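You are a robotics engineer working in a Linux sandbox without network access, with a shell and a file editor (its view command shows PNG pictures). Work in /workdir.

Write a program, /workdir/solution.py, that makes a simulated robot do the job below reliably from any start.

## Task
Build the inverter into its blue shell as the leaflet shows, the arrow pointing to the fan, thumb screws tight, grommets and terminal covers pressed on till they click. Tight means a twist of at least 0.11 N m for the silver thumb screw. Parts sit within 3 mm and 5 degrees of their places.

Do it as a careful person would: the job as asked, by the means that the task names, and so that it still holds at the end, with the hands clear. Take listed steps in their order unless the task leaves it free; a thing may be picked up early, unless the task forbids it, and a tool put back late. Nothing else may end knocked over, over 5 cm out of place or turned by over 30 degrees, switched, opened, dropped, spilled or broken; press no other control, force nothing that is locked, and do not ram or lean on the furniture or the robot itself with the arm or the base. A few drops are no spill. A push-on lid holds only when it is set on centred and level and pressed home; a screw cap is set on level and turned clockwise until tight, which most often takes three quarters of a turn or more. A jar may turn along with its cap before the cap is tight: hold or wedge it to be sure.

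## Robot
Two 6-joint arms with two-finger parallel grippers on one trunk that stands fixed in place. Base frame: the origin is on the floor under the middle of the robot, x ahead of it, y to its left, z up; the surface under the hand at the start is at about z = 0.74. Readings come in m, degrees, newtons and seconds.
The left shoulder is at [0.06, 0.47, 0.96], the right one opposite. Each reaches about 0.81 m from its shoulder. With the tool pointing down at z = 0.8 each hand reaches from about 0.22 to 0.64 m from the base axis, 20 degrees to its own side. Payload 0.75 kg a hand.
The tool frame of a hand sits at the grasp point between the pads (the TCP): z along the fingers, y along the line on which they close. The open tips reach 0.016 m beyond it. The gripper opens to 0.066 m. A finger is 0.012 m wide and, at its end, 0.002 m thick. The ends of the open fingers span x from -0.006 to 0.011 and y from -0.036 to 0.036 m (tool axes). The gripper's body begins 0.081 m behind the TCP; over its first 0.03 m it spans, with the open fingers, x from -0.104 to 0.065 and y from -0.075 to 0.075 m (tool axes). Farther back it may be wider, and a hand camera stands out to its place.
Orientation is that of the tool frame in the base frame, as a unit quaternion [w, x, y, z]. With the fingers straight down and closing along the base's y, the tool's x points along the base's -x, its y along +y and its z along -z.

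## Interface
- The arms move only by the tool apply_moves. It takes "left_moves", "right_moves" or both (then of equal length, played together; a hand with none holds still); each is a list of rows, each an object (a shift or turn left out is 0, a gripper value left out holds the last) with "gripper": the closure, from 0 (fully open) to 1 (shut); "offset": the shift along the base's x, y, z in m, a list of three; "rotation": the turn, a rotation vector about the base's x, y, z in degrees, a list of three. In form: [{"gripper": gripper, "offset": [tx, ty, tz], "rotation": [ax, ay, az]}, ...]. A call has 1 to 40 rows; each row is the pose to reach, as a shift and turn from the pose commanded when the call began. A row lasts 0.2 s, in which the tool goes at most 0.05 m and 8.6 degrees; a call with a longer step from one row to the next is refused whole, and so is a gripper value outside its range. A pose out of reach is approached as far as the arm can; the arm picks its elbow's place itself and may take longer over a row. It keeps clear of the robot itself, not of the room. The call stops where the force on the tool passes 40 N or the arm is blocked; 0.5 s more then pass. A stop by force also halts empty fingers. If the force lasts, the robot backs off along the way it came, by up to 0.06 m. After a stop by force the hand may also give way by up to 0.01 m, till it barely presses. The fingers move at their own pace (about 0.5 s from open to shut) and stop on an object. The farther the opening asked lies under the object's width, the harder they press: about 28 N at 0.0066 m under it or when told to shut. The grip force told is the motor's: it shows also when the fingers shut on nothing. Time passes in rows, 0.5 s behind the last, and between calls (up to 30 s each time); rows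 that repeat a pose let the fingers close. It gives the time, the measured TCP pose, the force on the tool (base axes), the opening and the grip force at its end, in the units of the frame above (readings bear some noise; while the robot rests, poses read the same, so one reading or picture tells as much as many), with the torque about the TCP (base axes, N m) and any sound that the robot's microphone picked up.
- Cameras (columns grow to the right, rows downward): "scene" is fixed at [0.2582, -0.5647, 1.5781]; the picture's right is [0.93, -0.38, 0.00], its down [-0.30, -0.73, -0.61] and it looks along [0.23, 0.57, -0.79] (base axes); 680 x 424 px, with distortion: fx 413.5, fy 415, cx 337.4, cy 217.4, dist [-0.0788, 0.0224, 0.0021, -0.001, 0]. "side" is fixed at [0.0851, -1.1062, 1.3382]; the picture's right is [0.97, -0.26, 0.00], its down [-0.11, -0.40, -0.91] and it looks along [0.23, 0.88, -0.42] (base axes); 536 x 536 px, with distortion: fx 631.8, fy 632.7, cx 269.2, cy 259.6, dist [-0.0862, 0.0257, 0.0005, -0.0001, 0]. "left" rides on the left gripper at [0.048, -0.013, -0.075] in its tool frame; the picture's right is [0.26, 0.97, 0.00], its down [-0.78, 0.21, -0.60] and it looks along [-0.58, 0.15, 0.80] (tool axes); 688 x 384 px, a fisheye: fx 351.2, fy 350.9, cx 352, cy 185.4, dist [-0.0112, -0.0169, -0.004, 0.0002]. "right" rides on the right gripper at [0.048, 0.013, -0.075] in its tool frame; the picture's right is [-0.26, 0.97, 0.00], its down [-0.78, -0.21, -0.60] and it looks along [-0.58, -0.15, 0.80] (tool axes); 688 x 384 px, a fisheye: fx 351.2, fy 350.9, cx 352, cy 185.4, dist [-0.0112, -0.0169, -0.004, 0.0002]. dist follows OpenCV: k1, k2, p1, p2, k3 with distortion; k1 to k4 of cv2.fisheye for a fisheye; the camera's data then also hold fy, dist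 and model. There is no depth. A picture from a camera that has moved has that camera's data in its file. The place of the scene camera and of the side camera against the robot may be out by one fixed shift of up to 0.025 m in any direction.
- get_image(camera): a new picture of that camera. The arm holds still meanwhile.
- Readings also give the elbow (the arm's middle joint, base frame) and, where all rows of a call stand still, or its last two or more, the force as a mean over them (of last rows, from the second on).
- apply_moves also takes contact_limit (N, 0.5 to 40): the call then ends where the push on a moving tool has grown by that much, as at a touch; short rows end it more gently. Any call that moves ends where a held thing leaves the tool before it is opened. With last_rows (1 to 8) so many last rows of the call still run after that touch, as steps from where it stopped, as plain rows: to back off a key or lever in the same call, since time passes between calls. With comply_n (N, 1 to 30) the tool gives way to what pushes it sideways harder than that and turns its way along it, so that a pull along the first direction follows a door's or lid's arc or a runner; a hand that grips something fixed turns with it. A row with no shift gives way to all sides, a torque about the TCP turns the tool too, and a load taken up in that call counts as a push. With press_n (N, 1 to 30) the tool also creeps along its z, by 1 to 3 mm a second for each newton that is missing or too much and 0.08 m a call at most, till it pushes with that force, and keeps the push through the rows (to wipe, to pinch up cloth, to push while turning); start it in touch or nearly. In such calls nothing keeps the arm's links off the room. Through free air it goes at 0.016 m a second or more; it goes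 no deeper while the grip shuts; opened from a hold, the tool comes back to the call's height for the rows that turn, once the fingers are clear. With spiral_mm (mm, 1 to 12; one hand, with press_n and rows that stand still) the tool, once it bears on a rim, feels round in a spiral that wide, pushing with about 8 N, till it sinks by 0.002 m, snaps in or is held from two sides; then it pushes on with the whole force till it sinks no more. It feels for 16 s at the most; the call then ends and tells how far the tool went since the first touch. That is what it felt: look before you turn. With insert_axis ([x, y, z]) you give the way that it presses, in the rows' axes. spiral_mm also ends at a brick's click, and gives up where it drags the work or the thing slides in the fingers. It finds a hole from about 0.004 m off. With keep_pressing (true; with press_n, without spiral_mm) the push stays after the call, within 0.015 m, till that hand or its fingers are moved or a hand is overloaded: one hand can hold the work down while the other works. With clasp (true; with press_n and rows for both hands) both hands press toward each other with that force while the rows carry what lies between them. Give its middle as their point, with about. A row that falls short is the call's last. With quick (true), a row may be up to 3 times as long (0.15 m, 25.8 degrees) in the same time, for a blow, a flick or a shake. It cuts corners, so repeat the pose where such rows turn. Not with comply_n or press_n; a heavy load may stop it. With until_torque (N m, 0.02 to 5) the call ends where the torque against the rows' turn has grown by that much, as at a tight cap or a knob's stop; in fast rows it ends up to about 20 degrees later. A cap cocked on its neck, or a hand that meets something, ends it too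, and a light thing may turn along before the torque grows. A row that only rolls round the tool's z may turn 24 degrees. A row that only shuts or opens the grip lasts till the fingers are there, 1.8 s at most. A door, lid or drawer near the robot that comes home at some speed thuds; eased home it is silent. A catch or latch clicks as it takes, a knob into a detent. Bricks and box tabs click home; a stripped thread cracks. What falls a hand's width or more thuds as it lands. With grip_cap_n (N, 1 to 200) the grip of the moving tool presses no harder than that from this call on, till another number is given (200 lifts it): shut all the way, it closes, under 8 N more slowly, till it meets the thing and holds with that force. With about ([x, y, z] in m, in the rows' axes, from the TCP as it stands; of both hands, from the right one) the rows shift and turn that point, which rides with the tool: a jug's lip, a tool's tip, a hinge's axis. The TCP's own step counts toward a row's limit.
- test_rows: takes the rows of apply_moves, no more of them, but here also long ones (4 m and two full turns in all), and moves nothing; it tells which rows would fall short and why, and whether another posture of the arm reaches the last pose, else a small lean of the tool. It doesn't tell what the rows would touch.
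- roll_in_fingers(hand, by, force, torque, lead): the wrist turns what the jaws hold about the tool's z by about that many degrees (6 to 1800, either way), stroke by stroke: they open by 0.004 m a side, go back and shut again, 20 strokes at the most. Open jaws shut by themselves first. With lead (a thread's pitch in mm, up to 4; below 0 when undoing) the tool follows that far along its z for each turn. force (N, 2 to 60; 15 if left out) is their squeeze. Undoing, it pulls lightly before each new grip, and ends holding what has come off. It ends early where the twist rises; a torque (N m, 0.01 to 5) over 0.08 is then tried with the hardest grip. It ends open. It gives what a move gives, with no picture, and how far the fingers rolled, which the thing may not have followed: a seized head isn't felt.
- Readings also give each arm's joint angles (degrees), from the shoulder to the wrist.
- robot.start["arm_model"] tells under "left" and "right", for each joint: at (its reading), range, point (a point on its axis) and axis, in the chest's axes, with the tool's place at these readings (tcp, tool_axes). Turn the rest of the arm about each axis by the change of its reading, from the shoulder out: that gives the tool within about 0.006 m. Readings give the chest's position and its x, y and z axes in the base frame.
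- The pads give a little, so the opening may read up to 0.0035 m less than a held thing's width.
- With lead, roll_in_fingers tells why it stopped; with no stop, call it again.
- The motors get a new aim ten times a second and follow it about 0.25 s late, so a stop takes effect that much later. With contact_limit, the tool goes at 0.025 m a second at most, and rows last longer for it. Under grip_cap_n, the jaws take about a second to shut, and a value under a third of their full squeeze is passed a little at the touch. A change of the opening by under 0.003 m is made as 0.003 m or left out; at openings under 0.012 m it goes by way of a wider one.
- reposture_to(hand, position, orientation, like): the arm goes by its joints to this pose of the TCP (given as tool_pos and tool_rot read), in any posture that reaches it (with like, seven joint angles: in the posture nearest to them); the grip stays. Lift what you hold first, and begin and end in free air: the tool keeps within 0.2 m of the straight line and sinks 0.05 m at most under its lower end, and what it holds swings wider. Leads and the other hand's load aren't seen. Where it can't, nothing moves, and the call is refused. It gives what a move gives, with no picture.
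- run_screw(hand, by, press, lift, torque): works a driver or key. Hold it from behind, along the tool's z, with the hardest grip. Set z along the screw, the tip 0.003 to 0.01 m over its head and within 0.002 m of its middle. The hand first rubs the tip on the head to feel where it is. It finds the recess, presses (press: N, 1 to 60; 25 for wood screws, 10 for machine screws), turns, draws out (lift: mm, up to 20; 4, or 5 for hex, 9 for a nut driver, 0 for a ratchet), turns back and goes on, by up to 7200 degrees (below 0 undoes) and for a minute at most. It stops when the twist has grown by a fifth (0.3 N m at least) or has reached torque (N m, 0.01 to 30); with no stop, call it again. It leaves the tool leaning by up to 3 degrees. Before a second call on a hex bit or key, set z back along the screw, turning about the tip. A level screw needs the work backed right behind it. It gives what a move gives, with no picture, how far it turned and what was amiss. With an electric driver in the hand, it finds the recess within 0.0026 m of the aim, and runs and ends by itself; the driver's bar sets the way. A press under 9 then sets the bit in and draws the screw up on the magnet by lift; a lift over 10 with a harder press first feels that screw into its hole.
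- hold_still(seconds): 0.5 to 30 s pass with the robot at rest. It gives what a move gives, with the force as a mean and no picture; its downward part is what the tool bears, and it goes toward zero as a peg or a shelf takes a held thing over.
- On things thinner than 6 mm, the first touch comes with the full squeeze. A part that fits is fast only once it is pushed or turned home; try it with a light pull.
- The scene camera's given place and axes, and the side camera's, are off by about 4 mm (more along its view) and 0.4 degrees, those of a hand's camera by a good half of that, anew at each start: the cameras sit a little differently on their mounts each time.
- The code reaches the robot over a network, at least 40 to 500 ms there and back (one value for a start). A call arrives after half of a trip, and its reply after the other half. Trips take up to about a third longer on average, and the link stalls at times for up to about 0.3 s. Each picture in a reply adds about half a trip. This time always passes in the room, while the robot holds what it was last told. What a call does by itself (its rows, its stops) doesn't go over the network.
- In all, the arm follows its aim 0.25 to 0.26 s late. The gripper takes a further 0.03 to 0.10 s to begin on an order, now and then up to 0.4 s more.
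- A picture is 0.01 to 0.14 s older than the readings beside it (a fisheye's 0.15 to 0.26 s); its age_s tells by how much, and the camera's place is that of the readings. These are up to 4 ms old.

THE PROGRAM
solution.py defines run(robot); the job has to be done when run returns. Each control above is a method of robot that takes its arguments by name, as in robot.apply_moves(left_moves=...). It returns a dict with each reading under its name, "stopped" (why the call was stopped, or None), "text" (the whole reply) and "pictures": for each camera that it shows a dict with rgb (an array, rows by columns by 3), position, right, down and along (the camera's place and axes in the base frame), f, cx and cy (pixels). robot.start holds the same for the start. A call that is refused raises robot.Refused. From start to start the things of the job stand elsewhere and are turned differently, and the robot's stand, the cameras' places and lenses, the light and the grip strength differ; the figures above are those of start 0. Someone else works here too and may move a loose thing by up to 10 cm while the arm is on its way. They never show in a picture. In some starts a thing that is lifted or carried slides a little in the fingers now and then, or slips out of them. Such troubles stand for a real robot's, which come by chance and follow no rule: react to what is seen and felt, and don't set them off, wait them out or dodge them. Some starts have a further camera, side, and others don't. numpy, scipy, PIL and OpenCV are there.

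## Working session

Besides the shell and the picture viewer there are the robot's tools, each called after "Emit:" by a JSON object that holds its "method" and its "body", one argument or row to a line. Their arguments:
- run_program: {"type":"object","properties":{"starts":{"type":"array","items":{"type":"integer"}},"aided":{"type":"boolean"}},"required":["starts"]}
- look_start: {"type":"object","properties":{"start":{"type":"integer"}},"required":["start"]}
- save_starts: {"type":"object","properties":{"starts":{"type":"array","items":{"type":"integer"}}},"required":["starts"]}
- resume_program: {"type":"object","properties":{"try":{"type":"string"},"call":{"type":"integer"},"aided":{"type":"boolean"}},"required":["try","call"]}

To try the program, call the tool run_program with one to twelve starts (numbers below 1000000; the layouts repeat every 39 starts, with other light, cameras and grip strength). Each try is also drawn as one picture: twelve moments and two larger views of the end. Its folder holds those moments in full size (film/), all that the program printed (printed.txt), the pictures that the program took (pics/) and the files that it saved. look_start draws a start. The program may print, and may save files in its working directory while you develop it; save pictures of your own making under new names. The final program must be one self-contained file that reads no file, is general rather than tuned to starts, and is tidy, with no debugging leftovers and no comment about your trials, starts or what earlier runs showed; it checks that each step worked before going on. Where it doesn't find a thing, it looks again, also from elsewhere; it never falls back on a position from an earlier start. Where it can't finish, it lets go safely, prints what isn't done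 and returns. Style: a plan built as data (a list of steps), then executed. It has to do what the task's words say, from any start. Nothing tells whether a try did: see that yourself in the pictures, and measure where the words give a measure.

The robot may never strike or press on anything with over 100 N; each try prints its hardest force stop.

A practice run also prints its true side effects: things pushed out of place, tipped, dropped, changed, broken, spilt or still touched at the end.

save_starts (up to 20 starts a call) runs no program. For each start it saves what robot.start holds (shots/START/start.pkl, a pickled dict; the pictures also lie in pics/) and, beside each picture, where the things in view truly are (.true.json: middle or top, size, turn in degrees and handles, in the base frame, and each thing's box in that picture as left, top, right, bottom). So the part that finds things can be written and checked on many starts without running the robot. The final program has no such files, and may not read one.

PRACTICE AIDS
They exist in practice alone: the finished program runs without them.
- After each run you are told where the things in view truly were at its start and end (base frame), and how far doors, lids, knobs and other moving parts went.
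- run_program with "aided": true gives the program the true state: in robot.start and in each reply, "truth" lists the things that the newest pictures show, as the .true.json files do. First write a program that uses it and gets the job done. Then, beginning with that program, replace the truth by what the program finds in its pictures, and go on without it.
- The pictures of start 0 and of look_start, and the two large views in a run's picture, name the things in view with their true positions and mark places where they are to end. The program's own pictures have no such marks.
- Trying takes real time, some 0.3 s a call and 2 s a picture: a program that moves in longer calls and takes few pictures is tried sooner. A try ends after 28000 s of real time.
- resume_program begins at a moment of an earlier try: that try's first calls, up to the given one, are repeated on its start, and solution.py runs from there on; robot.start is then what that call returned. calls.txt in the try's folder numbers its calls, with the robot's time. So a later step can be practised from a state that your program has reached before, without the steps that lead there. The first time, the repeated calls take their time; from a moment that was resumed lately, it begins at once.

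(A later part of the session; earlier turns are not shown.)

```bash
cd /workdir && cat src/e_parts.py src/g_world.py
```

```text
# ---------------------------------------------------------------- the hand (tool frame, mm)

FINGER_TRAVEL = 66.0


def finger(side, gap, drawn=True):
    corners = [(9, 0, 16), (-0.9, 0, 16), (9, 1.8, 16), (-0.9, 1.8, 16),
               (20, 4.9, -40), (-19.7, 4.9, -40), (21.6, 21, -40), (-5, 21, -40)]
    return Solid([(x, side * (gap / 2 + y), z) for x, y, z in corners], "black", crease=179, drawn=drawn)


def knuckle(side, gap):
    y = side * (gap / 2 + np.array([6.0, 25.0]))
    root = [(x, side * (gap / 2 + b), z) for x, b, z in
            [(20, 4.9, -38), (-19.5, 4.7, -38), (21.6, 20.6, -38), (-5, 21, -38),
             (23, 6, -55), (-26, 6, -55), (23, 27, -55), (-8, 27, -55),
             (24, 7, -81), (-26, 8, -81), (24, 33, -81), (-8, 33, -81)]]
    return [Solid(root, "black", drawn=False),
            lathe((23, 0, -54), [(y[0], 8.5), (y[1], 9.8)], "black", axis=1, sides=12, drawn=False)]


@cache
def fingers(gap):
    """The two fingers at an opening in mm."""
    return Shape([finger(1, gap), finger(-1, gap)] + knuckle(1, gap) + knuckle(-1, gap), 1.0)


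HAND_BODY = Shape([box((-35, 35), (-80, 80), (-115, -76), "black"), box((25, 70), (-30, 30), (-105, -65), "black"),
                   box((-110, -30), (-30, 30), (-145, -88), "black"), box((-48, 48), (-45, 45), (-245, -115), "black")], 5.0)
DECK = Shape([box((-100, 189), (-700, 700), (768, 830), "black")]
             + [lathe((60, y, 0), [(830, 110), (905, 110), (1000, 70)], "black", sides=8) for y in (470, -470)], 10.0)


# ---------------------------------------------------------------- the parts (own frames, mm)

CORNERS = list(itertools.product((1, -1), repeat=2))


def lower_shell():
    """Origin under the middle; the arrow lies on the flange at -y and points to -x."""
    solids = [box((-118, 118), (-46, 46), (0, 2), "blue"), box((-48.1, 8.3), (-68.1, -51.8), (8.5, 8.6), "yellow")]
    for a in (1, -1):
        solids += [box((-118, 118), (a * 43, a * 46), (0, 29.6), "blue"), box((-95, 95), (a * 46, a * 72), (0, 8.5), "blue"),
                   box((-85, 85), (a * 36.2, a * 43), (0, 4.9), "blue"), box((a * 85, a * 87.7), (-43, 43), (0, 10.1), "blue")]
    for a, b in CORNERS:
        solids += [lathe((a * 101, b * 37.5, 0), [(2, 4.27), (58.8, 4.27)], "any", sides=12),
                   lathe((a * 101, b * 37.5, 0), [(58.8, 4.27), (59, 4.27)], "brass", sides=12),
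                   lathe((a * 101, b * 37.5, 0), [(59, 2.0), (59.1, 2.0)], "any", sides=12),
                   lathe((a * 70, b * 61, 0), [(8.5, 4.0), (8.6, 4.0)], "any", sides=12),
                   box((a * 115.5, a * 118), (b * 39.9, b * 43), (0, 29.6), "blue"),
                   box((a * 107.7, a * 110.3), (b * 39.9, b * 43), (0, 29.6), "blue")]
    return Shape(solids, 2.0)


def upper_shell():
    solids = [box((-118, 118), (-46, 46), (28.9, 30.9), "blue")]
    solids += [box((-118, 118), (a * 43, a * 46), (0, 28.9), "blue") for a in (1, -1)]
    solids += [box((-73, 73), (y - 0.8, y + 0.8), (30.9, 42), "blue") for y in (-20, -12, -4, 4, 12, 20)]
    solids += [lathe((a * 101, b * 37.5, 0), [(30.9, 2.6), (31, 2.6)], "any", sides=12) for a, b in CORNERS]
    return Shape(solids, 2.0)


def fan_end():
    """Origin in the middle of the plate's lower edge; +y is inward, the red terminal at +x."""
    solids = [box((-42.5, 42.5), (-1, 1), (0, 55), "black"), box((-19.4, 19.4), (1, 14.4), (5, 42.3), "black"),
              lathe((0, 0, 22), [(-2.2, 18), (-1, 18)], "any", axis=1, sides=12, drawn=False)]
    for x, paint in ((27.1, "red"), (-27.1, "black")):
        solids += [lathe((x, 0, 42), [(-1, 7.1), (-22.5, 6.8), (-24, 5.3)], paint, axis=1, sides=16, crease=60),
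                   lathe((x, 0, 42), [(1, 4.3), (8.8, 4.3)], "brass", axis=1, sides=8, crease=60)]
    return Shape(solids, 1.5)


def outlet_end():
    """Origin in the middle of the plate's lower edge; +y is inward."""
    return Shape([box((-42.5, 42.5), (-1, 1), (0, 55), "black"), box((-33.1, 20.1), (-5.5, -1), (2.7, 49.1), "black"),
                  box((-30.8, -9.4), (1, 18.6), (5.3, 45.9), "black"), box((-3.7, 17.6), (1, 18.6), (5.3, 45.9), "black"),
                  box((22.6, 30), (-4.4, -1), (28.5, 45.4), "red"), box((22.1, 30.5), (1, 5.9), (28.5, 45.4), "black")], 1.5)


def circuit_board():
    """Origin on the bench under the middle; the heat sink is at -x, +y."""
    solids = [box((-84, 84), (-41.1, 41.1), (1.5, 3.1), "green"), box((-54.9, 10.9), (18.85, 40.8), (27.3, 47.5), "white"),
              box((-54.9, 10.9), (18.85, 22), (3.1, 27.3), "white", drawn=False),
              box((-44.4, -0.7), (-10.3, 4), (47.1, 47.4), "yellow"), box((-44.1, -1), (-10.3, 4), (3.1, 47.1), "black", drawn=False),
              box((-44.4, -44.1), (-10.3, 4), (7, 47.4), "yellow"), box((-1, -0.7), (-10.3, 4), (7, 47.4), "yellow"),
              box((-35.4, -9.7), (-17.3, 12), (10, 39.4), "any", drawn=False), box((16, 74), (-41, -36), (3.1, 22), "any", drawn=False),
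              lathe((74.5, -15.7, 21.9), [(-7.4, 14.2), (-3.4, 18.2), (3.4, 18.2), (7.4, 14.2)], "copper", axis=0, sides=14, crease=90),
              box((55.7, 78.9), (5, 13.8), (3.1, 23.4), "red")]
    for x, y, radius, top in ((4, -31.1, 7, 38.3), (-66.3, -17.5, 5.7, 29.5), (-66.3, -0.2, 5.7, 29.5)):
        solids += [lathe((x, y, 0), [(3.1, radius + 0.6), (top - 0.1, radius + 0.6)], "black", sides=12, drawn=False),
                   lathe((x, y, 0), [(top - 0.1, radius), (top, radius)], "white", sides=12)]
    return Shape(solids, 2.0)


def liner():
    return Shape([box((-83.5, 83.5), (-34, 34), (0, 1), "pale")]
                 + [box((-83.5, 83.5), (a * 33.2, a * 34), (1, 4), "pale") for a in (1, -1)], 2.0)


def pad():
    return Shape([box((-30, 30), (-10, 10), (-1.5, 1.5), "pink")], 1.5)


def grommet():
    """Origin in the middle of the head, the peg along -z. So it is with the screw and the covers."""
    return Shape([lathe((0, 0, 0), [(-4.3, 7.5), (4.3, 7.5)], "black"), lathe((0, 0, 0), [(-12.7, 3.6), (-4.3, 3.6)], "black", sides=12),
                  lathe((0, 0, 0), [(4.3, 3.05), (4.5, 3.05)], "brass", sides=16)], 1.0)


def screw():
    return Shape([lathe((0, 0, 0), [(-4.5, 7.4), (4.5, 7.4)], "silver"), lathe((0, 0, 0), [(-7.5, 3.5), (-4.5, 3.5)], "silver", sides=12),
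                  lathe((0, 0, 0), [(-17.5, 1.5), (-7.5, 1.5)], "silver", sides=12)], 0.7)


def cover(paint):
    return Shape([lathe((0, 0, 0), [(-9.5, 9.4), (9.5, 9.4)], paint)], 1.0)


# ---------------------------------------------------------------- what else is on the bench

def strip():
    """The wooden strip along x, with four small holes and four large ones."""
    return Shape([box((-136, 136), (-13, 13), (0, 14), "wood")]
                 + [lathe((x, 0, 0), [(14, r), (14.1, r)], "any", sides=12) for x, r in STRIP_HOLES], 3.0)


STRIP_HOLES = [(x, 4.5 if x > 0 else 2.5) for x in range(-119, 120, 34)]


def rack():
    """The rack in which the two ends stand, along x, at y = 37.5 and -37.5."""
    return Shape([box((-48, 48), (-67, 67), (0, 3), "wood")]
                 + [box((a * 40.5, a * 46), (b * 32.5, b * 42.5), (3, 16), "wood") for a, b in CORNERS], 3.0)


def stand():
    """The stand of the liner (at y = -35) and the pad (at y = 50)."""
    return Shape([box((-50, 50), (-70, 70), (0, 3), "wood"), box((-44, 44), (-55, -15), (3, 15), "wood", drawn=False)]
                 + [box((a * 12, a * 20), (44, 56), (3, 16), "wood") for a in (1, -1)], 3.0)


def leaflet():
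    """The room that the leaflet takes up. Origin in the middle of its foot; it leans back towards +x."""
    return Shape([Solid([(x, y, z) for x, z in ((-10, 0), (140, 270), (200, 0)) for y in (-232, 232)], "any")], 8.0)


# ---------------------------------------------------------------- how things may rest and be held

Rest = namedtuple("Rest", "T lying turns rise lean")  # turns: yaws worth trying; rise, lean: doubt in mm, degrees
Grasp = namedtuple("Grasp", "T width opening cost")  # T: the tool's pose on the part; width (0: unknown), opening in mm
PINCH = np.array([4, 0, 16]) * MM  # the middle of the fingertips' ends, in the tool frame
TILTS = (0, 15, -15, 30, -30)


@dataclass(eq=False)
class Kind:
    """A sort of thing. It is put down in its first rest; a match counts from the score `sure`, a fit from the cover `least`.

    It looks the same from `sides` sides about its z, and with `faces` = 2 also upside down.
    `marks` (some places, their half width, their paint) tell one end from the other where the outline does not.
    """
    name: str
    shape: Shape
    rests: list
    sure: float
    grasps: list = ()
    count: int = 1
    sides: int = 1
    faces: int = 1
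    marks: tuple = None
    pokes: list = ()
    least: float = 0.4

    @property
    def small(self):
        return self.shape.radius < 0.02

    @property
    def rise(self):
        """How far it is lifted straight up before it may go another way."""
        return 0.014 if self.small else 0.028

    @cached_property
    def rough_grasps(self):
        """Grasps across a round thing that lies on its side, in any direction. They are only good for putting it elsewhere."""
        grasps = []
        for angle in range(0, 360, 15):
            closing = turn(Z, angle)[:3, 0]
            centre = 0 if abs(closing[1]) < 0.75 else -self.shape.middle[2] / MM
            grasps += pinches((0, centre, 0), (closing,), 0, 5, (0, 25, -25, 42, -42, 55, -55), self.shape.radius * 1.7 / MM + abs(centre) + 2, 0, True)
        return [g._replace(T=turn(X, -90) @ g.T) for g in grasps]

    def alike(self, T, lying=False):
        """The poses in which it looks as it does in T. A round thing that lies is held by its level diameter only."""
        return np.vstack([spins(T @ turn(X, 180 * k), 2 if lying and self.small else self.sides) for k in range(self.faces)])


def resting(tip, height, turns, rise=0.3, lean=0.15):
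    return Rest(shift(z=height * MM) @ turn(X, tip), tip > 30, turns, rise, lean)


def pinches(point, closings, width, depth, tilts=TILTS, spare=12, cost=0.0, shallow=False):
    """Grasps of a spot `width` mm across, at tilts about the closing line, the fingertips `depth` mm past the spot.

    With `shallow`, no corner of a tilted fingertip goes deeper than that.
    """
    grasps = []
    for y, tilt in itertools.product(closings, tilts):
        past = (depth - 5 * abs(np.sin(np.radians(tilt)))) / np.cos(np.radians(tilt)) if shallow else depth
        T = pose(np.array(point) * MM, np.c_[np.cross(y, -Z), y, -Z]) @ turn(Y, tilt) @ pose(past * MM * Z - PINCH)
        grasps.append(Grasp(T, width, min(width + spare, FINGER_TRAVEL), cost))
    return grasps


def pokes(top, tilts):
    """Poses in which the shut fingertips bear on the middle of a round part's end, `top` mm up its z."""
    ways = [turn(X, 180) @ turn(axis, tilt) for tilt in tilts for axis in (X, Y) if (axis is Y or 0 < tilt <= 60)]
    return [Grasp(shift(z=top * MM) @ R @ pose(np.sign(R[2, :3].round(3)) * (5, 1.8, 0) * MM - PINCH), 0, 0, 0) for R in ways]


def plate_pinches(y, width, height):
    return pinches((0, y, height), (Y, -Y), width, 0, (0, 10, -10, 20, -20, 30, -30, 40, -40), 14)


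def wall_pinches(x, y, cost):
    return pinches((x, y, 29.6), (Y, -Y), 3, 17, cost=cost)


TWIRL = Grasp(turn(X, 180) @ shift(z=-0.0135), 14.8, 28, 0)  # a thumb screw from above, on the axis of the wrist
LOWER = Kind("lower shell", lower_shell(), [resting(0, 0, 44)], 0.35,
             wall_pinches(0, 44.5, 0) + wall_pinches(0, -44.5, 0) + wall_pinches(-27, -44.5, 0.3) + wall_pinches(36, 44.5, 0.5),
             marks=([(-20, -60, 8.6)], 14, "yellow"))
UPPER = Kind("upper shell", upper_shell(), [resting(0, 0, 44)], 0.35, pinches((0, 0, 42), (Y,), 41.6, 8, spare=14), sides=2)
BOARD = Kind("circuit board", circuit_board(), [resting(0, 0, 36)], 0.1, pinches((-22.5, -3.2, 47.4), (X, -X), 43.7, 17), least=0.25)
LINER = Kind("liner", liner(), [resting(0, 0, 36), resting(0, 16, 36, 1, 0.5)], 0.4,
             [g for x in (0, -30, 30) for tilt in (0, 15, -15)
              for g in pinches((x, 33.6, 4), (Y, -Y), 0.8, 3.5, (tilt,), 11, abs(x) / 60 + abs(tilt) / 10, True)], sides=2)
PAD = Kind("thermal pad", pad(),
           [resting(0, 1.5, 24, 3, 6), resting(0, 17.5, 24, 2, 3), resting(45, 11, 24, 3, 12), resting(80, 13, 24, 3, 12)], 0.25,
           pinches((0, 0, 1.5), (Y,), 20, 2.6, shallow=True)
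           + pinches((0, 0, 0), (X,), 60, 1.2, TILTS + (45, -45), cost=1.0, shallow=True), sides=2, faces=2)
FAN = Kind("fan end", fan_end(), [resting(0, 3, 24, 1, 2)], 0.35, plate_pinches(6.1, 16.6, 30))
OUTLET = Kind("outlet end", outlet_end(), [resting(0, 3, 24, 1, 2)], 0.3, plate_pinches(6.55, 24.1, 32))
GROMMET = Kind("grommet", grommet(), [resting(0, 12.7, 1, 2.5, 1), resting(80, 7.5, 16, 1.5, 15)], 0.3,
               pinches((0, 0, 0), (X,), 15, 3, TILTS + (45, -45, 60, -60, 80, -80, 110, -110), 10), count=4, sides=24,
               pokes=pokes(4.3, (0, 20, -20, 35, -35)))
SCREW = Kind("thumb screw", screw(), [resting(90, 7.4, 24, 0.3, 1), resting(0, 21, 1, 0.7, 4)], 0.42,
             pinches((0, 0, 0), (X,), 14.8, 3, (35, -35, 45, -45, 55, -55, 70, -70, 90, -90, 110, -110, 125, -125, 140, -140), 10) + [TWIRL],
             count=4, sides=24, least=0.3)
RED_COVER, BLACK_COVER = (Kind(paint + " cover", cover(paint), [resting(0, 9.5, 1), resting(90, 9.4, 12)], 0.4,
                               pinches((0, 0, 1), (X,), 18.8, 3, (0, 20, -20, 35, -35, 45, -45, 55, -55, 80, -80)), sides=24,
                               pokes=pokes(9.5, (20, -20, 40, -40, 60, -60)))
                          for paint in ("red", "black"))
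STRIP = Kind("strip", strip(), [resting(0, 0, 72)], 0.3, marks=([(x, 0, 14) for x, _ in STRIP_HOLES[:4]], 5, "wood"))
RACK = Kind("rack", rack(), [resting(0, 0, 36)], 0.1)
STAND = Kind("stand", stand(), [resting(0, 0, 36)], 0.1)


# ---------------------------------------------------------------- what is known of where things are

class Belief:
    """The joint covariance of the errors of all frames (an extended Kalman filter)."""

    def __init__(self):
        self.frames, self.P = [], np.zeros((0, 0))

    def learn(self, slope, before, change, after):
        """Take in that a twist with this slope and the covariance `before` was found to be `change`, within `after`."""
        gain = self.P @ slope.T @ np.linalg.inv(before)
        self.P = self.P - gain @ (before - after) @ gain.T
        self.P = (self.P + self.P.T) / 2
        for frame, step in zip(self.frames, (gain @ change).reshape(-1, 6)):
            frame.correct(step)


class Frame:
    """An uncertain pose `T` in a parent frame, or in the base frame. Its error is a twist in its own axes."""

    def __init__(self, belief, parent, T, spread):
        self.belief, self.parent, self.T = belief, parent, T
        self.slot = slice(len(belief.P), len(belief.P) + 6)
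        belief.frames.append(self)
        belief.P = block_diag(belief.P, spread)

    @property
    def pose(self):
        return self.parent.pose @ self.T if self.parent else self.T

    def slope(self, against=None):
        """How the errors of all frames show in this one's pose, or in its pose against another frame."""
        H = adjoint(inv(self.T)) @ self.parent.slope() if self.parent else np.zeros((6, len(self.belief.P)))
        H[:, self.slot] += np.eye(6)
        return H - adjoint(inv(self.pose) @ against.pose) @ against.slope() if against else H

    def spread(self, against=None):
        H = self.slope(against)
        return H @ self.belief.P @ H.T

    def correct(self, step):
        self.T = self.T @ untwist(step)

    def loosen(self, spread, kept=1.0):
        """Let the frame have moved by `spread`, keeping only a share of its earlier error."""
        P = self.belief.P
        P[self.slot] *= kept
        P[:, self.slot] *= kept
        P[self.slot, self.slot] += spread

    def put(self, parent, T, spread):
        self.parent, self.T = parent, T
        self.loosen(spread, 0.0)

    def attach(self, parent):
        """From now on ride with another frame."""
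        A = np.eye(len(self.belief.P))
        A[self.slot] = self.slope(parent)
        self.belief.P = A @ self.belief.P @ A.T
        self.T = inv(parent.pose) @ self.pose if parent else self.pose
        self.parent = parent


class Joints(Frame):
    """The tool's pose by the joints' readings `q`, each of which is off by an unknown `offset`."""

    def __init__(self, belief, chain, q):
        super().__init__(belief, None, None, np.diag(np.array([1.0, 0.5, 0.7, 2.5, 1.2, 2.5]) ** 2))
        self.chain, self.q, self.offset = chain, q, np.zeros(6)

    @property
    def pose(self):
        return self.chain.forward(self.q + self.offset)

    def slope(self, against=None):
        H = np.zeros((6, len(self.belief.P)))
        H[:, self.slot] = adjoint(pose(R=self.pose[:3, :3].T)) @ self.chain.jacobian(self.q + self.offset)
        return H

    def correct(self, step):
        self.offset = self.offset + step


class Thing(Frame):
    """`rest` tells how a thing lies while it is loose, `seat` where in the case it has been built in; `haunts` are places where it was."""

    def __init__(self, belief, kind):
        super().__init__(belief, None, shift(z=-1), doubt(0, 0))
        self.kind, self.shape, self.name = kind, kind.shape, kind.name
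        self.rest = self.seat = None
        self.haunts = []
        self.watched = True

    @property
    def lost(self):
        return self.rest is None and self.parent is None

    @property
    def middle(self):
        return apply(self.pose, self.shape.middle)

    def leeway(self, mm, degrees):
        """A covariance in the thing's own axes from spreads along and about the base's axes."""
        spread = carried(pose(R=self.pose[:3, :3].T), doubt(mm, degrees))
        if self.kind.small:
            spread[5], spread[:, 5] = 0, 0
        return spread

    def play(self):
        """How far a touch may have shifted the thing."""
        if self.parent:
            return doubt([0.5, 0.5, 1.5], [2, 2, 0]) if self.kind.small else doubt([1.5, 1.5, 0.7], [1.2, 0.7, 1])
        return self.leeway([6, 6, 0], [0, 0, 10 if self.kind.small else 3])

    def lie(self, T, rest, mm, degrees):
        """Take the thing to rest about here, give or take a shift on the bench and a turn about the vertical."""
        self.parent, self.T, self.rest = None, T, rest
        self.loosen(self.leeway([mm, mm, rest.rise], [rest.lean, rest.lean, degrees]), 0.0)

    def lose(self):
        self.haunts, self.rest, self.seat = self.haunts + [self.middle], None, None
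        self.put(None, shift(z=-1), doubt(0, 0))

    def respin(self, S):
        """Turn the thing's frame by a turn under which it looks the same."""
        P, A = self.belief.P, adjoint(inv(S))
        P[self.slot] = A @ P[self.slot]
        P[:, self.slot] = P[:, self.slot] @ A.T
        self.T = self.T @ S


def measure(view, frame, shape, hidden_by=(), least=0.4, floor=doubt(0.15, 0.12), jolt=None):
    """Fit a shape where its frame is believed to be, and learn from the fit if that is a good one.

    `jolt` is a covariance by which the frame may have moved unnoticed. Returns the fit, and whether it was believed.
    """
    view.T = view.frame.pose
    guess, slope = frame.pose, frame.slope(view.frame)
    spread = slope @ frame.belief.P @ slope.T + floor
    points = shape.corners[::max(1, len(shape.corners) // 24)]

    def fit_within(spread):
        sway = np.sqrt([np.trace(carried(shift(*-p), spread)[:3, :3]) for p in points])
        pixels = np.median(sway * view.f[0] / np.linalg.norm(apply(guess, points) - view.T[:3, 3], axis=1))
        return fit_shape(view, shape, guess, spread, [r for r in (40, 28, 20, 14, 10) if r < 2.5 * pixels] + [6, 4, 2, 2], hidden_by)

    def surprise(fit):
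        change = twist(inv(guess) @ fit.T)
        return change @ np.linalg.solve(spread, change)

    fit = fit_within(spread)
    if jolt is not None and (fit.cover < 0.85 or surprise(fit) > 14):
        other = fit_within(spread + jolt)
        if other.cover > max(least, fit.cover + (-0.03 if surprise(fit) > 14 else 0.08)) and other.seen > 0.7 * fit.seen:
            frame.loosen(jolt)
            fit, spread = other, spread + jolt
    believed = fit.cover >= least and fit.seen >= 12 and surprise(fit) < 30
    if believed:
        frame.belief.learn(slope, spread, twist(inv(guess) @ fit.T), fit.spread)
        view.T = view.frame.pose
    return fit, believed
```

```bash
cd /workdir && cat src/f_arm.py src/h_arm.py src/i_cell.py
```

```text
# ---------------------------------------------------------------- the arms

UPPER_ARM, FOREARM, WRIST = np.hypot(0.3, 0.06), 0.3, 0.2
CROOK = np.degrees(np.arctan2(0.06, 0.3))
JOINT_RANGE = np.array([[-60, -90, 14, -150, 8, -163], [120, 66, 165, 150, 118, 163]])
POINTING_DOWN = turn(Y, 180)


class Chain:
    """The geometry of one arm. Joints are in degrees: waist, shoulder, elbow, forearm roll, pitch, roll."""

    def __init__(self, side):
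        self.sense = 1 if side == "right" else -1
        self.shoulder = np.array([0.06, -0.47 * self.sense, 0.96])

    def links(self, q):
        """The frames just after each joint, and last the tool's."""
        frames = [pose(self.shoulder) @ turn(Z, self.sense * q[0])]
        for length, axis, angle in ((0, Y, q[1] + CROOK), (UPPER_ARM, Y, q[2] - CROOK), (FOREARM, Z, self.sense * q[3]),
                                    (0, Y, q[4]), (0, Z, self.sense * q[5]), (WRIST, Z, 0)):
            frames.append(frames[-1] @ shift(z=length) @ turn(axis, angle))
        return frames

    def forward(self, q):
        return self.links(q)[-1]

    def jacobian(self, q):
        """The tool's shift (m) and turn (radians) in base axes for each degree of each joint."""
        *frames, tool = self.links(q)
        axes = np.array([T[:3, 1] if k in (1, 2, 4) else self.sense * T[:3, 2] for k, T in enumerate(frames)])
        arms = tool[:3, 3] - np.array([T[:3, 3] for T in frames])
        return np.radians(np.c_[np.cross(axes, arms), axes].T)

    def inverse(self, T):
        """The joints for a pose, or for each of many; NaN where it is out of reach."""
        x, y, z = np.moveaxis(T[..., :3, 3] - WRIST * T[..., :3, 2] - self.shoulder, -1, 0)
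        span = np.sqrt(x * x + y * y + z * z)
        span = np.where((span > 0.1) & (span < UPPER_ARM + FOREARM), span, np.nan)
        waist = np.arctan2(y, x)
        lean = np.arctan2(np.hypot(x, y), z) - np.arccos((UPPER_ARM ** 2 + span ** 2 - FOREARM ** 2) / (2 * UPPER_ARM * span))
        bend = np.pi - np.arccos((UPPER_ARM ** 2 + FOREARM ** 2 - span ** 2) / (2 * UPPER_ARM * FOREARM))
        rx, ry, rz = np.moveaxis(T[..., :3, :3], (-2, -1), (0, 1))
        rx, ry = np.cos(waist) * rx + np.sin(waist) * ry, np.cos(waist) * ry - np.sin(waist) * rx
        rx, rz = np.cos(lean + bend) * rx - np.sin(lean + bend) * rz, np.cos(lean + bend) * rz + np.sin(lean + bend) * rx
        q = np.degrees(np.stack([self.sense * waist, lean, bend, self.sense * np.arctan2(ry[2], rx[2]),
                                 np.arccos(np.clip(rz[2], -1, 1)), self.sense * np.arctan2(rz[1], -rz[0])], -1))
        q += (0, -CROOK, CROOK, 0, 0, 0)
        return np.where(((q >= JOINT_RANGE[0]) & (q <= JOINT_RANGE[1])).all(axis=-1, keepdims=True), q, np.nan)


def lag(chain, q):
    """By how many degrees weight leaves each joint off its aim, and by how many friction holds it back."""
    _, shoulder, elbow, wrist, _, _, tool = (np.hypot(*(T[:2, 3] - chain.shoulder[:2])) for T in chain.links(q))
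    upper, fore, hand = elbow - shoulder, wrist - elbow, tool - wrist
    return (np.array([0, 0.27 + 3.15 * upper + 2.25 * fore + 0.6 * hand, 1.3 * fore - 0.1, 0, 0, 0]),
            np.array([0.19, 0.6 + 1.7 * upper + 0.95 * fore + 0.6 * hand, 0.38 + 0.35 * fore, 0.29, 0.32, 0.27]))


# ---------------------------------------------------------------- driving an arm

STIFFNESS = np.array([2.4, 4.6, 4.0, 0.7, 2.3, 0.15])  # N m for each degree
JUMP = np.array([0.18, 0.2, 0.3, 0.25, 0.45, 0.35])  # degrees by which each joint slips as it breaks free
CHANCE = np.random.default_rng(0)


class Arm:
    """One arm. `q` is where its joints are read, `aim` where they were told to go, `tool` where the fingers truly are."""

    def __init__(self, robot, side, belief):
        self.robot, self.side, self.chain = robot, side, Chain(side)
        self.joints = Joints(belief, self.chain, np.delete(robot.start[side + "_joint angles"], 2))
        self.tool = Frame(belief, self.joints, np.eye(4), doubt(0.8, 0.3))
        self.clicked = self.busy = False
        self.read(robot.start)
        mount = inv(self.chain.forward(self.q)) @ View(robot.start["pictures"][side]).T
        self.camera = Frame(belief, self.tool, mount, doubt([2.5, 2.5, 4.0], 0.25))
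        self.aim, self.aim_known = self.q.copy(), False
        self.bias, self.drag = np.zeros(6), np.zeros(6)
        self.load = self.leg = self.partner = None
        self.greys, self.spoilt, self.clockwise = [], [], self.chain.sense * np.eye(6)[5]

    @property
    def q(self):
        return self.joints.q

    def read(self, reply):
        self.reply = reply
        self.clicked |= any(line.startswith("heard") and ("snap" in line or "click" in line) for line in reply["text"].splitlines())
        self.gap = reply[self.side + "_finger_gap"] / MM
        self.force, self.moment = (np.array(reply[self.side + key]) for key in ("_contact_force", "_moment"))
        w, x, y, z = reply[self.side + "_tool_rot"]
        self.note(pose(reply[self.side + "_tool_pos"], Rotation.from_quat([x, y, z, w]).as_matrix()),
                  np.delete(reply[self.side + "_joint angles"], 2))

    def note(self, T, q):
        """Take in the tool's pose as read. What the offsets leave unexplained fades as the posture changes."""
        for _ in range(2):
            J = self.chain.jacobian(q) / np.array([1e-4] * 3 + [1e-3] * 3)[:, None]
            now = self.chain.forward(q)
            miss = np.r_[(T - now)[:3, 3] / 1e-4, now[:3, :3] @ twist(inv(now) @ T)[3:] / 1e-3]
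            q = q + np.linalg.solve(J.T @ J + np.eye(6) / 0.1 ** 2, J.T @ miss)
        moved = norm((q - self.q) * (1, 1, 1, 0.5, 0.5, 0.3))
        kept = np.exp(-moved / 40)
        self.tool.T = untwist(kept * twist(self.tool.T))
        self.tool.loosen((1 - kept ** 2) * doubt(0.9, 0.35) + min(1.0, moved) * doubt(0.12, 0.05), kept)
        self.joints.q = q

    def joints_for_all(self, poses):
        """The readings at which the fingers truly have each of these poses; NaN where they cannot."""
        return self.chain.inverse(poses @ inv(self.tool.T)) - self.joints.offset

    def joints_for(self, T):
        q = self.joints_for_all(T)
        return None if np.isnan(q[0]) else q

    def reach(self, T):
        q = self.joints_for(T)
        if q is None:
            raise Trouble("a place is out of the %s arm's reach" % self.side)
        return q

    def pose_at(self, q):
        return self.chain.forward(q + self.joints.offset) @ self.tool.T

    # ---- moving

    def lead(self, q, strain):
        """The aim that holds joints at q against weight, with a share of each one's friction (-1 to 1) taken up."""
        sag, friction = lag(self.chain, q)
        return q - sag - self.bias + (friction + self.drag) * strain

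    def aims_for(self, path):
        """The aims that take the joints along a path, and leave them at its end with no strain."""
        aims, q, strain = [], self.q, np.zeros(6)
        for goal in path:
            strain, q = np.clip(strain + (goal - q) / 0.1, -1, 1), goal
            aims.append(self.lead(goal, strain))
        return aims + [aims[-1], self.lead(q, 0)]

    def rows_for(self, aims):
        first, rows = self.chain.forward(self.aim), []
        for T in map(self.chain.forward, aims):
            rows.append({"offset": (T - first)[:3, 3].tolist(), "rotation": np.degrees(twist(T @ inv(first))[3:]).tolist()})
        return rows

    def play(self, aims, gap=None, **options):
        """Send joint aims as rows, splitting those that are too long."""
        steps = []
        for a, b in zip([self.aim] + list(aims), aims):
            metres, degrees = gap_between(self.chain.forward(a), self.chain.forward(b))
            rows = max(metres / 0.046, degrees / 8.0) if (a - b)[:5].any() else abs(a - b)[5] / 22.0
            steps += list(np.linspace(a, b, 2 + int(rows))[1:])
        while steps:
            now, steps = steps[:40], steps[40:]
            rows = self.rows_for(now)
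            if gap is not None:
                rows = [dict(row, gripper=float(np.clip(1 - gap / FINGER_TRAVEL, 0, 1))) for row in rows]
            self.read(self.robot.apply_moves(**{self.side + "_moves": rows}, **options))
            self.aim = np.array(now[-1])
            hitch = self.reply["stopped"] or "hand out of reach" in self.reply["text"] and "kept back by the robot's own limits"
            if hitch:
                for arm in (self, self.partner):
                    arm.read(self.reply)
                    arm.aim, arm.aim_known = arm.lead(arm.q, 0), False
                raise Stopped("the %s hand was %s" % (self.side, hitch))

    def relax(self):
        """Stay here, and press on nothing."""
        self.play([self.lead(self.q, 0)] * 2)

    def unload(self):
        self.load, self.busy, self.bias, self.drag = None, False, np.zeros(6), np.zeros(6)

    @property
    def touches(self):
        """Whether something bears the hand up. Of the force's parts, only the vertical one is told well enough."""
        return self.force[2] > 7

    def steer(self, path, gap=None, free=True):
        """Take the joints along a path. In free air, what they fall short by is allowed for from then on."""
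        start = self.q
        self.play(self.aims_for(path), gap)
        miss, late = self.q - path[-1], path[-1] - ([start] + list(path))[len(path) // 2]
        if free and np.abs(miss).max() > 4:
            self.aim_known, self.bias = False, np.zeros(6)
            raise Stopped("the %s hand has not got where it was sent" % self.side)
        if free and not self.touches:
            sure = (np.abs(late) > 0.3) & (late * (path[-1] - start) > 0)
            self.bias += np.where(sure, np.where(np.abs(miss) > 0.4, 0.8, 0.35) * miss, 0)

    def line(self, goal, pace=0.025):
        """Joints along the straight line to a pose, slowing towards its end."""
        start = self.tool.pose
        metres, degrees = gap_between(start, goal)
        whole = left = max(metres, degrees * 4 * MM, 0.1 * MM)
        path = []
        while left > 0:
            left = max(0.0, left - np.clip(0.45 * left, 0.8 * MM, pace))
            path.append(self.reach(blend(start, goal, 1 - left / whole)))
        return path

    def glide(self, goal, gap=None, pace=0.025, free=True):
        self.steer(self.line(goal, pace), gap, free)

    def draw_back(self, distance):
        self.glide(self.tool.pose @ shift(z=-distance), pace=0.012, free=False)

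    def leverage(self, spot):
        """The twist of a frame on the tool for each degree of each joint, and the joint that best moves it along its z."""
        J = adjoint(inv(self.tool.T @ spot)) @ self.joints.slope()[:, self.joints.slot]
        return J, max((0, 1, 2, 4), key=lambda j: abs(unit(J[:3, j])[2]))

    def nudge(self, step):
        """Move joints by a little, and learn from how far they got."""
        goal, way = self.q + step, np.sign(step)
        count = int(np.clip(np.abs(step).max() / 0.25, 1, 5))
        self.play([self.lead(q, way) for q in np.linspace(self.q, goal, count + 1)[1:]] + [self.lead(goal, way), self.lead(goal, 0)])
        miss = np.clip(self.q - goal, -1, 1) * np.abs(way) * (not self.touches)
        self.bias += 0.35 * miss
        self.drag = np.clip(self.drag - 0.25 * miss * way, -0.15, 0.8)

    def settle(self, goal, spot, slack, short=0.0, tries=10):
        """Bring a frame on the tool to `short` above its goal, on the arc by which `advance` goes there.

        `slack` is the miss that will do, in mm and degrees. Joints slip by jumps, so this takes some tries.
        Returns the miss that is left, in units of the slack.
        """
        scale = np.r_[np.array(slack[:3]) * MM, np.radians(slack[3:])]
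        for k in range(tries + 1):
            J, joint = self.leverage(spot)
            slide = np.eye(6) - np.outer(J[:, joint] / J[2, joint] * (1, 1, 0, 1, 1, 1), np.eye(6)[2]) * (short > 0)
            miss = (slide @ twist(inv(self.tool.pose @ spot) @ goal) + (0, 0, short, 0, 0, 0)) / scale
            if np.abs(miss).max() < 1 + 0.1 * k or k == tries or self.touches:
                return np.abs(miss).max()
            J = slide @ J / scale[:, None]
            moving = CHANCE.random((3000, 6)) < 0.5
            A = J * moving[:, None]
            steps = np.linalg.solve(A.transpose(0, 2, 1) @ A + 0.3 * np.eye(6), (miss @ A)[..., None])[..., 0]
            steps += moving * CHANCE.normal(size=steps.shape) * JUMP * CHANCE.random((len(steps), 1))
            steps[np.abs(steps) < 0.7 * JUMP] = 0
            cost = ((miss - steps @ J.T) ** 2).sum(axis=1) + (steps != 0) @ (0.2 * JUMP * np.linalg.norm(J, axis=0)) ** 2
            self.nudge(steps[np.argmin(cost + 0.3 * (steps ** 2).sum(axis=1) + 1e3 * ~steps.any(axis=1))])

    def advance(self, spot, distance):
        """Move a frame on the tool down its z by one joint alone, which keeps it truest."""
        J, joint = self.leverage(spot)
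        self.play(self.aims_for(np.linspace(self.q, self.q - np.eye(6)[joint] * distance / J[2, joint], 4)[1:]))

    def swing_to(self, q):
        """Go to joints through free air by an absolute order, after which the aim is known."""
        aim = self.lead(q, np.clip((q - self.q) / 0.5, -1, 1))
        T = self.chain.forward(aim)
        x, y, z, w = Rotation.from_matrix(T[:3, :3]).as_quat()
        self.read(self.robot.reposture_to(hand=self.side, position=T[:3, 3].tolist(), orientation=[w, x, y, z],
                                          like=np.insert(aim, 2, 0).tolist()))
        self.aim, self.aim_known = aim, True

    def grip(self, gap, **options):
        """Open or shut the fingers to a gap in mm."""
        self.play([self.aim] * 2, gap, **options)

    def yielding(self, force, point):
        """By how many degrees the aims must lead the joints for a force (base axes) at a point of the tool (tool axes)."""
        J = np.degrees(self.chain.jacobian(self.q + self.joints.offset))
        return J.T @ np.r_[force, np.cross(self.tool.pose[:3, :3] @ point, force)] / STIFFNESS

    def tremor(self, spot, reach, rows):
        """Changes of the aims that shake a frame on the tool by `reach`, and end in a rest.

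        Only the pitch is stiff enough to keep a part sliding; meanwhile the rolls sweep it sideways.
        """
        lever, beats = np.linalg.norm(self.leverage(spot)[0][:3], axis=0), 2 * np.pi * (np.arange(rows) + 0.5)
        waves = np.c_[np.zeros((rows, 3)), np.sin(beats / rows) * (min(reach / lever[3], 1.5) + 0.3),
                      np.sign(np.sin(beats / 4)) * (reach / lever[4] + 0.5), np.sin(beats / 8)]
        return np.pad(waves, ((1, 2), (0, 0)))

    def rub(self, goal, spot, force, reach):
        """Press a frame on the tool down its z and rub it about, so that it slips in where it has caught."""
        q, down = self.reach(goal), -(goal @ spot)[:3, 2]
        strain = np.clip((self.reach(pose(0.01 * down) @ goal) - q) / 0.4, -1, 1) * (1, 1, 1, 0, 0, 0)
        self.play(self.lead(q, strain) + self.yielding(force * down, spot[:3, 3]) + self.tremor(spot, reach, 16))

    # ---- seeing

    def take(self, picture):
        """A picture of this hand's camera, placed as well as is known, with the fingers masked."""
        view = View(picture, self.greys)
        view.arm, view.reply, view.q = self, self.reply, self.q
        view.frame, view.T = self.camera, self.camera.pose
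        width, height = view.size
        rays = view.rays(np.stack(np.meshgrid(np.arange(1, width, 3), np.arange(1, height, 3)), -1))
        own = self.camera.T
        hidden = (fingers(round(self.gap * 2) / 2).cast(own[:3, 3], rays @ own[:3, :3].T)[1] >= 0) | (rays[:, 2] < 0.5)
        hidden = cv2.resize(hidden.reshape((height + 1) // 3, -1).astype(np.uint8), (width, height), interpolation=cv2.INTER_NEAREST)
        view.clear = 1 - cv2.dilate(hidden, np.ones((5, 5), np.uint8))
        return view

    def picture(self):
        return self.robot.get_image(camera=self.side)["pictures"][self.side]

    def sight_fingers(self, picture):
        """Find how the camera sits on the hand from the open fingers in its picture. Tells whether they were seen."""
        view = View(picture)
        view.frame = self.camera
        return measure(view, self.tool, fingers(round(self.gap * 2) / 2), floor=doubt(0.1, 0.1), least=0.3)[1]


# ---------------------------------------------------------------- the robot at its bench

EASY = np.array([30, 10, 80, 0, 80, 0])
PARKED = np.array([8, -14, 121, 0, 73, 0])
SLIP = carried(pose(PINCH), doubt([2.5, 0.3, 2.5], [1, 8, 1]))  # how a held part may slide, in the tool frame
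GAZES = np.array([turn(Z, b) @ turn(Y, 180 - s) @ turn(Z, r) for s in (8, 20, 32, 44) for b in range(0, 360, 20) for r in range(0, 360, 20)])


def hand(gap):
    return [(fingers(round(gap)), np.eye(4)), (HAND_BODY, np.eye(4))]


def room(pieces, T, scenery, far=0.01):
    """How far the pieces (shapes and their poses in a frame at T) keep from the scenery, up to `far`."""
    for (shape, own), (other, there) in itertools.product(pieces, scenery):
        if far > -0.01:
            far = min(far, separation(shape, T @ own, other, there, max(far, 0.0)))
    return far


def headroom(pieces, T):
    """How far the pieces keep above the bench."""
    return min(apply(T @ own, shape.corners)[:, 2].min() for shape, own in pieces) - TABLE


def effort(arm, T):
    """How much harder than at ease it is for an arm to work at each of many tool poses; infinite where it cannot.

    Poses like those at which its work has lately been `spoilt` count as harder.
    """
    _, _, elbow, twisted, pitch, roll = np.moveaxis(arm.joints_for_all(T), -1, 0)
    over = np.maximum(0, [(58 - elbow) / 15, (elbow - 145) / 15, (35 - pitch) / 18, (pitch - 105) / 12,
                          (abs(twisted) - 45) / 45, (abs(roll) - 130) / 25])
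    motor = T[..., :3, :] @ (-0.11, 0, -0.116, 1)
    on_deck = (motor[..., 0] < 0.22) & (motor[..., 2] < 0.885)
    failed = sum(1.5 * np.exp(-(((T - S)[..., :2, 1:] / (0.2, 0.2, 0.02)) ** 2).sum(axis=(-1, -2))) for S in arm.spoilt)
    return np.where((elbow > 24) & (T[..., 2, 2] < -0.35) & ~on_deck, (over ** 2).sum(axis=0) + failed, np.inf)


def spaced(arm, stops):
    """Joints in steps of one row along straight runs between the stops, easing off at both ends."""
    stops = np.array(stops)
    fine = np.vstack([np.linspace(a, b, 8, endpoint=False) for a, b in zip(stops, stops[1:])] + [stops[-1]])
    poses = [arm.chain.forward(q) for q in fine]
    rows = np.cumsum([0] + [max(np.divide(gap_between(a, b), (0.035, 7.0))) + 1e-6 for a, b in zip(poses, poses[1:])])
    marks = np.linspace(0, rows[-1], int(rows[-1]) + 2)[1:]
    marks = np.r_[marks[0] / 3, marks[:-1], marks[-1] - marks[0] * np.array([0.45, 0.15, 0])]
    return list(np.array([np.interp(marks, rows, column) for column in fine.T]).T)


class Cell:
    """The arms, the things, and the ways of the hands between them."""

    def __init__(self, robot):
        self.robot, self.belief, self.things = robot, Belief(), []
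        self.bench = Frame(self.belief, None, np.eye(4), doubt(0, 0))
        self.arms = [Arm(robot, side, self.belief) for side in ("left", "right")]
        self.arms[0].partner, self.arms[1].partner = self.arms[::-1]
        self.bounds, self.attempt = [], None

    def add(self, kind):
        self.things.append(Thing(self.belief, kind))
        return self.things[-1]

    def all(self, kind):
        return [t for t in self.things if t.kind is kind]

    def one(self, kind):
        return self.all(kind)[0]

    def riders(self, thing):
        """A thing and all that is built into it."""
        return [thing] + [r for t in self.things if t.parent is thing for r in self.riders(t)]

    def scenery(self, without=()):
        """The shapes and poses of all that a hand may run into."""
        return [(t.shape, t.pose) for t in self.things if t not in without and t.pose[2, 3] > 0] + self.bounds[1:] + [(DECK, np.eye(4))]

    # ---- looking

    def observe(self, arm, *doubted):
        """Take a picture and measure the things near the hand in it. The load and the `doubted` may have shifted."""
        view = arm.take(arm.picture())
        self.measure_in(view, self.things, doubted)
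        return view

    def measure_in(self, view, things, doubted=()):
        eye, load = view.frame.pose[:3, 3], view.arm.load
        view.fits, view.missed = {}, {}
        for thing in sorted(things, key=lambda t: (t is not load, t not in doubted, -t.shape.radius)):
            ray, size = thing.middle - eye, thing.shape.radius
            if thing.watched and norm(ray) < 0.3 + size and angle_between(ray, view.T[:3, 2]) < 60 + np.degrees(size / norm(ray)):
                jolt = carried(inv(thing.T), SLIP) if thing is load else thing.play() if thing in doubted or thing.kind is LOWER else None
                least = thing.kind.least + (0.15 if jolt is None and thing.kind.small else 0)
                fit, believed = measure(view, thing, thing.shape, self.screening(thing, eye), least, jolt=jolt)
                (view.fits if believed else view.missed)[thing] = fit

    def screening(self, thing, eye):
        """The things that may stand between the eye and this one."""
        ray, screens = thing.middle - eye, []
        for other in self.things:
            to = other.middle - eye
            aside = norm(to - ray * np.clip(to @ ray / (ray @ ray), 0, 1))
            if other is not thing and other.watched and aside < other.shape.radius + thing.shape.radius:
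                screens.append((other.shape, other.pose))
        return screens

    def look_at(self, target, distance, *doubted, unlike=None, arms=None):
        """Observe a point from the easiest free place; with `unlike`, from another side than in that picture."""
        options = []
        for arm in arms or self.arms:
            eyes = pose(target) @ GAZES @ shift(z=-distance)
            T = eyes @ turn(X, -10) @ inv(arm.camera.T)
            q = arm.joints_for_all(T)
            cost = effort(arm, T) + (np.arccos(-GAZES[:, 2, 2]) / 0.44) ** 2 + (((q - arm.q) / (200, 200, 200, 90, 200, 200)) ** 2).sum(axis=1)
            cost += arm.busy * 1e3 + (self.bounds == []) * 1e3 * np.maximum(0, T[:, 0, 3] - 0.57)
            if unlike is not None:
                cost += 4 * np.maximum(0, 1 - np.linalg.norm(eyes[:, :3, 3] - unlike.T[:3, 3], axis=1) / (0.7 * distance))
            options += [(cost[k], arm, T[k]) for k in np.argsort(cost)[:150] if cost[k] < 100]
        safe = 0.07 if any(thing.lost and thing.shape.high[2] > 0.04 for thing in self.things) else 0.035
        for _, arm, T in sorted(options, key=lambda option: option[0]):
            if headroom(hand(FINGER_TRAVEL), T) > safe and room(hand(FINGER_TRAVEL), T, self.scenery(), 0.02) > 0.015:
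                self.travel(arm, T, None if arm.load else FINGER_TRAVEL)
                return self.observe(arm, *doubted)
        raise Blind("there is no place to look from")

    # ---- moving

    def route(self, arm, goal, gap):
        """Joints by which the hand and its load get to a goal through free air."""
        other = arm.partner
        scenery = self.scenery(self.riders(arm.load) if arm.load else ()) + [(shape, other.tool.pose) for shape, _ in hand(other.gap)]
        pieces = hand(max(gap, arm.gap)) + ([(arm.load.shape, arm.load.T)] if arm.load else [])

        def room_at(q):
            T = arm.pose_at(q)
            return room(pieces, T, scenery, min(0.02, headroom(pieces, T)))

        def raised(q, height):
            T = arm.pose_at(q)
            inward = unit((arm.chain.shoulder - T[:3, 3]) * (1, 1, 0))
            tries = (arm.joints_for(pose(height * (Z + k * inward)) @ T) for k in (0, 0.4, 0.8, -0.6))
            return next((r for r in tries if r is not None and room_at(r) > min(0.012, room_at(q))), q)

        start, best = arm.q, (-1.0, None)
        ends = room_at(start), room_at(goal)
        tops = [arm.pose_at(q)[2, 3] for q in (start, goal)]
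        for level, via in [(z, []) for z in (0, 0.83, 0.86, 0.89, 0.93, 0.98)] + [(z, [EASY]) for z in (0.9, 1.0)]:
            stops = [raised(q, level - z) if level > z + 0.01 else q for q, z in zip((start, goal), tops)]
            between = [np.r_[(start + goal)[0] / 2, q[1:3] - 15, q[3:5], (start + goal)[5] / 2] for q in via]
            path = spaced(arm, [start, stops[0]] + between + [stops[1], goal])
            worst = 1.0
            for k, q in enumerate(path[:-1]):
                need = min(0.015, ends[0] + 0.002 * k, ends[1] + 0.002 * (len(path) - 2 - k)) - MM
                worst = min(worst, room_at(q) - need)
                if worst < best[0]:
                    break
            if worst >= 0:
                return path
            best = max(best, (worst, path), key=lambda pair: pair[0])
        if best[0] < -0.008:
            raise Trouble("the %s hand has no free way" % arm.side)
        return best[1]

    def travel(self, arm, T, gap=None):
        """Take a hand to a pose, round all that is known to be in the way."""
        goal = arm.reach(T)
        if not arm.partner.busy:
            self.park(arm.partner)
        self.go(arm, goal, gap)

    def go(self, arm, goal, gap=None):
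        if not arm.aim_known:
            arm.swing_to(arm.q)
        arm.steer(self.route(arm, goal, gap or arm.gap), gap)

    def park(self, arm):
        if np.abs(arm.q - PARKED)[:5].max() > 5:
            self.go(arm, np.r_[PARKED[:5], arm.q[5] / 2])
```

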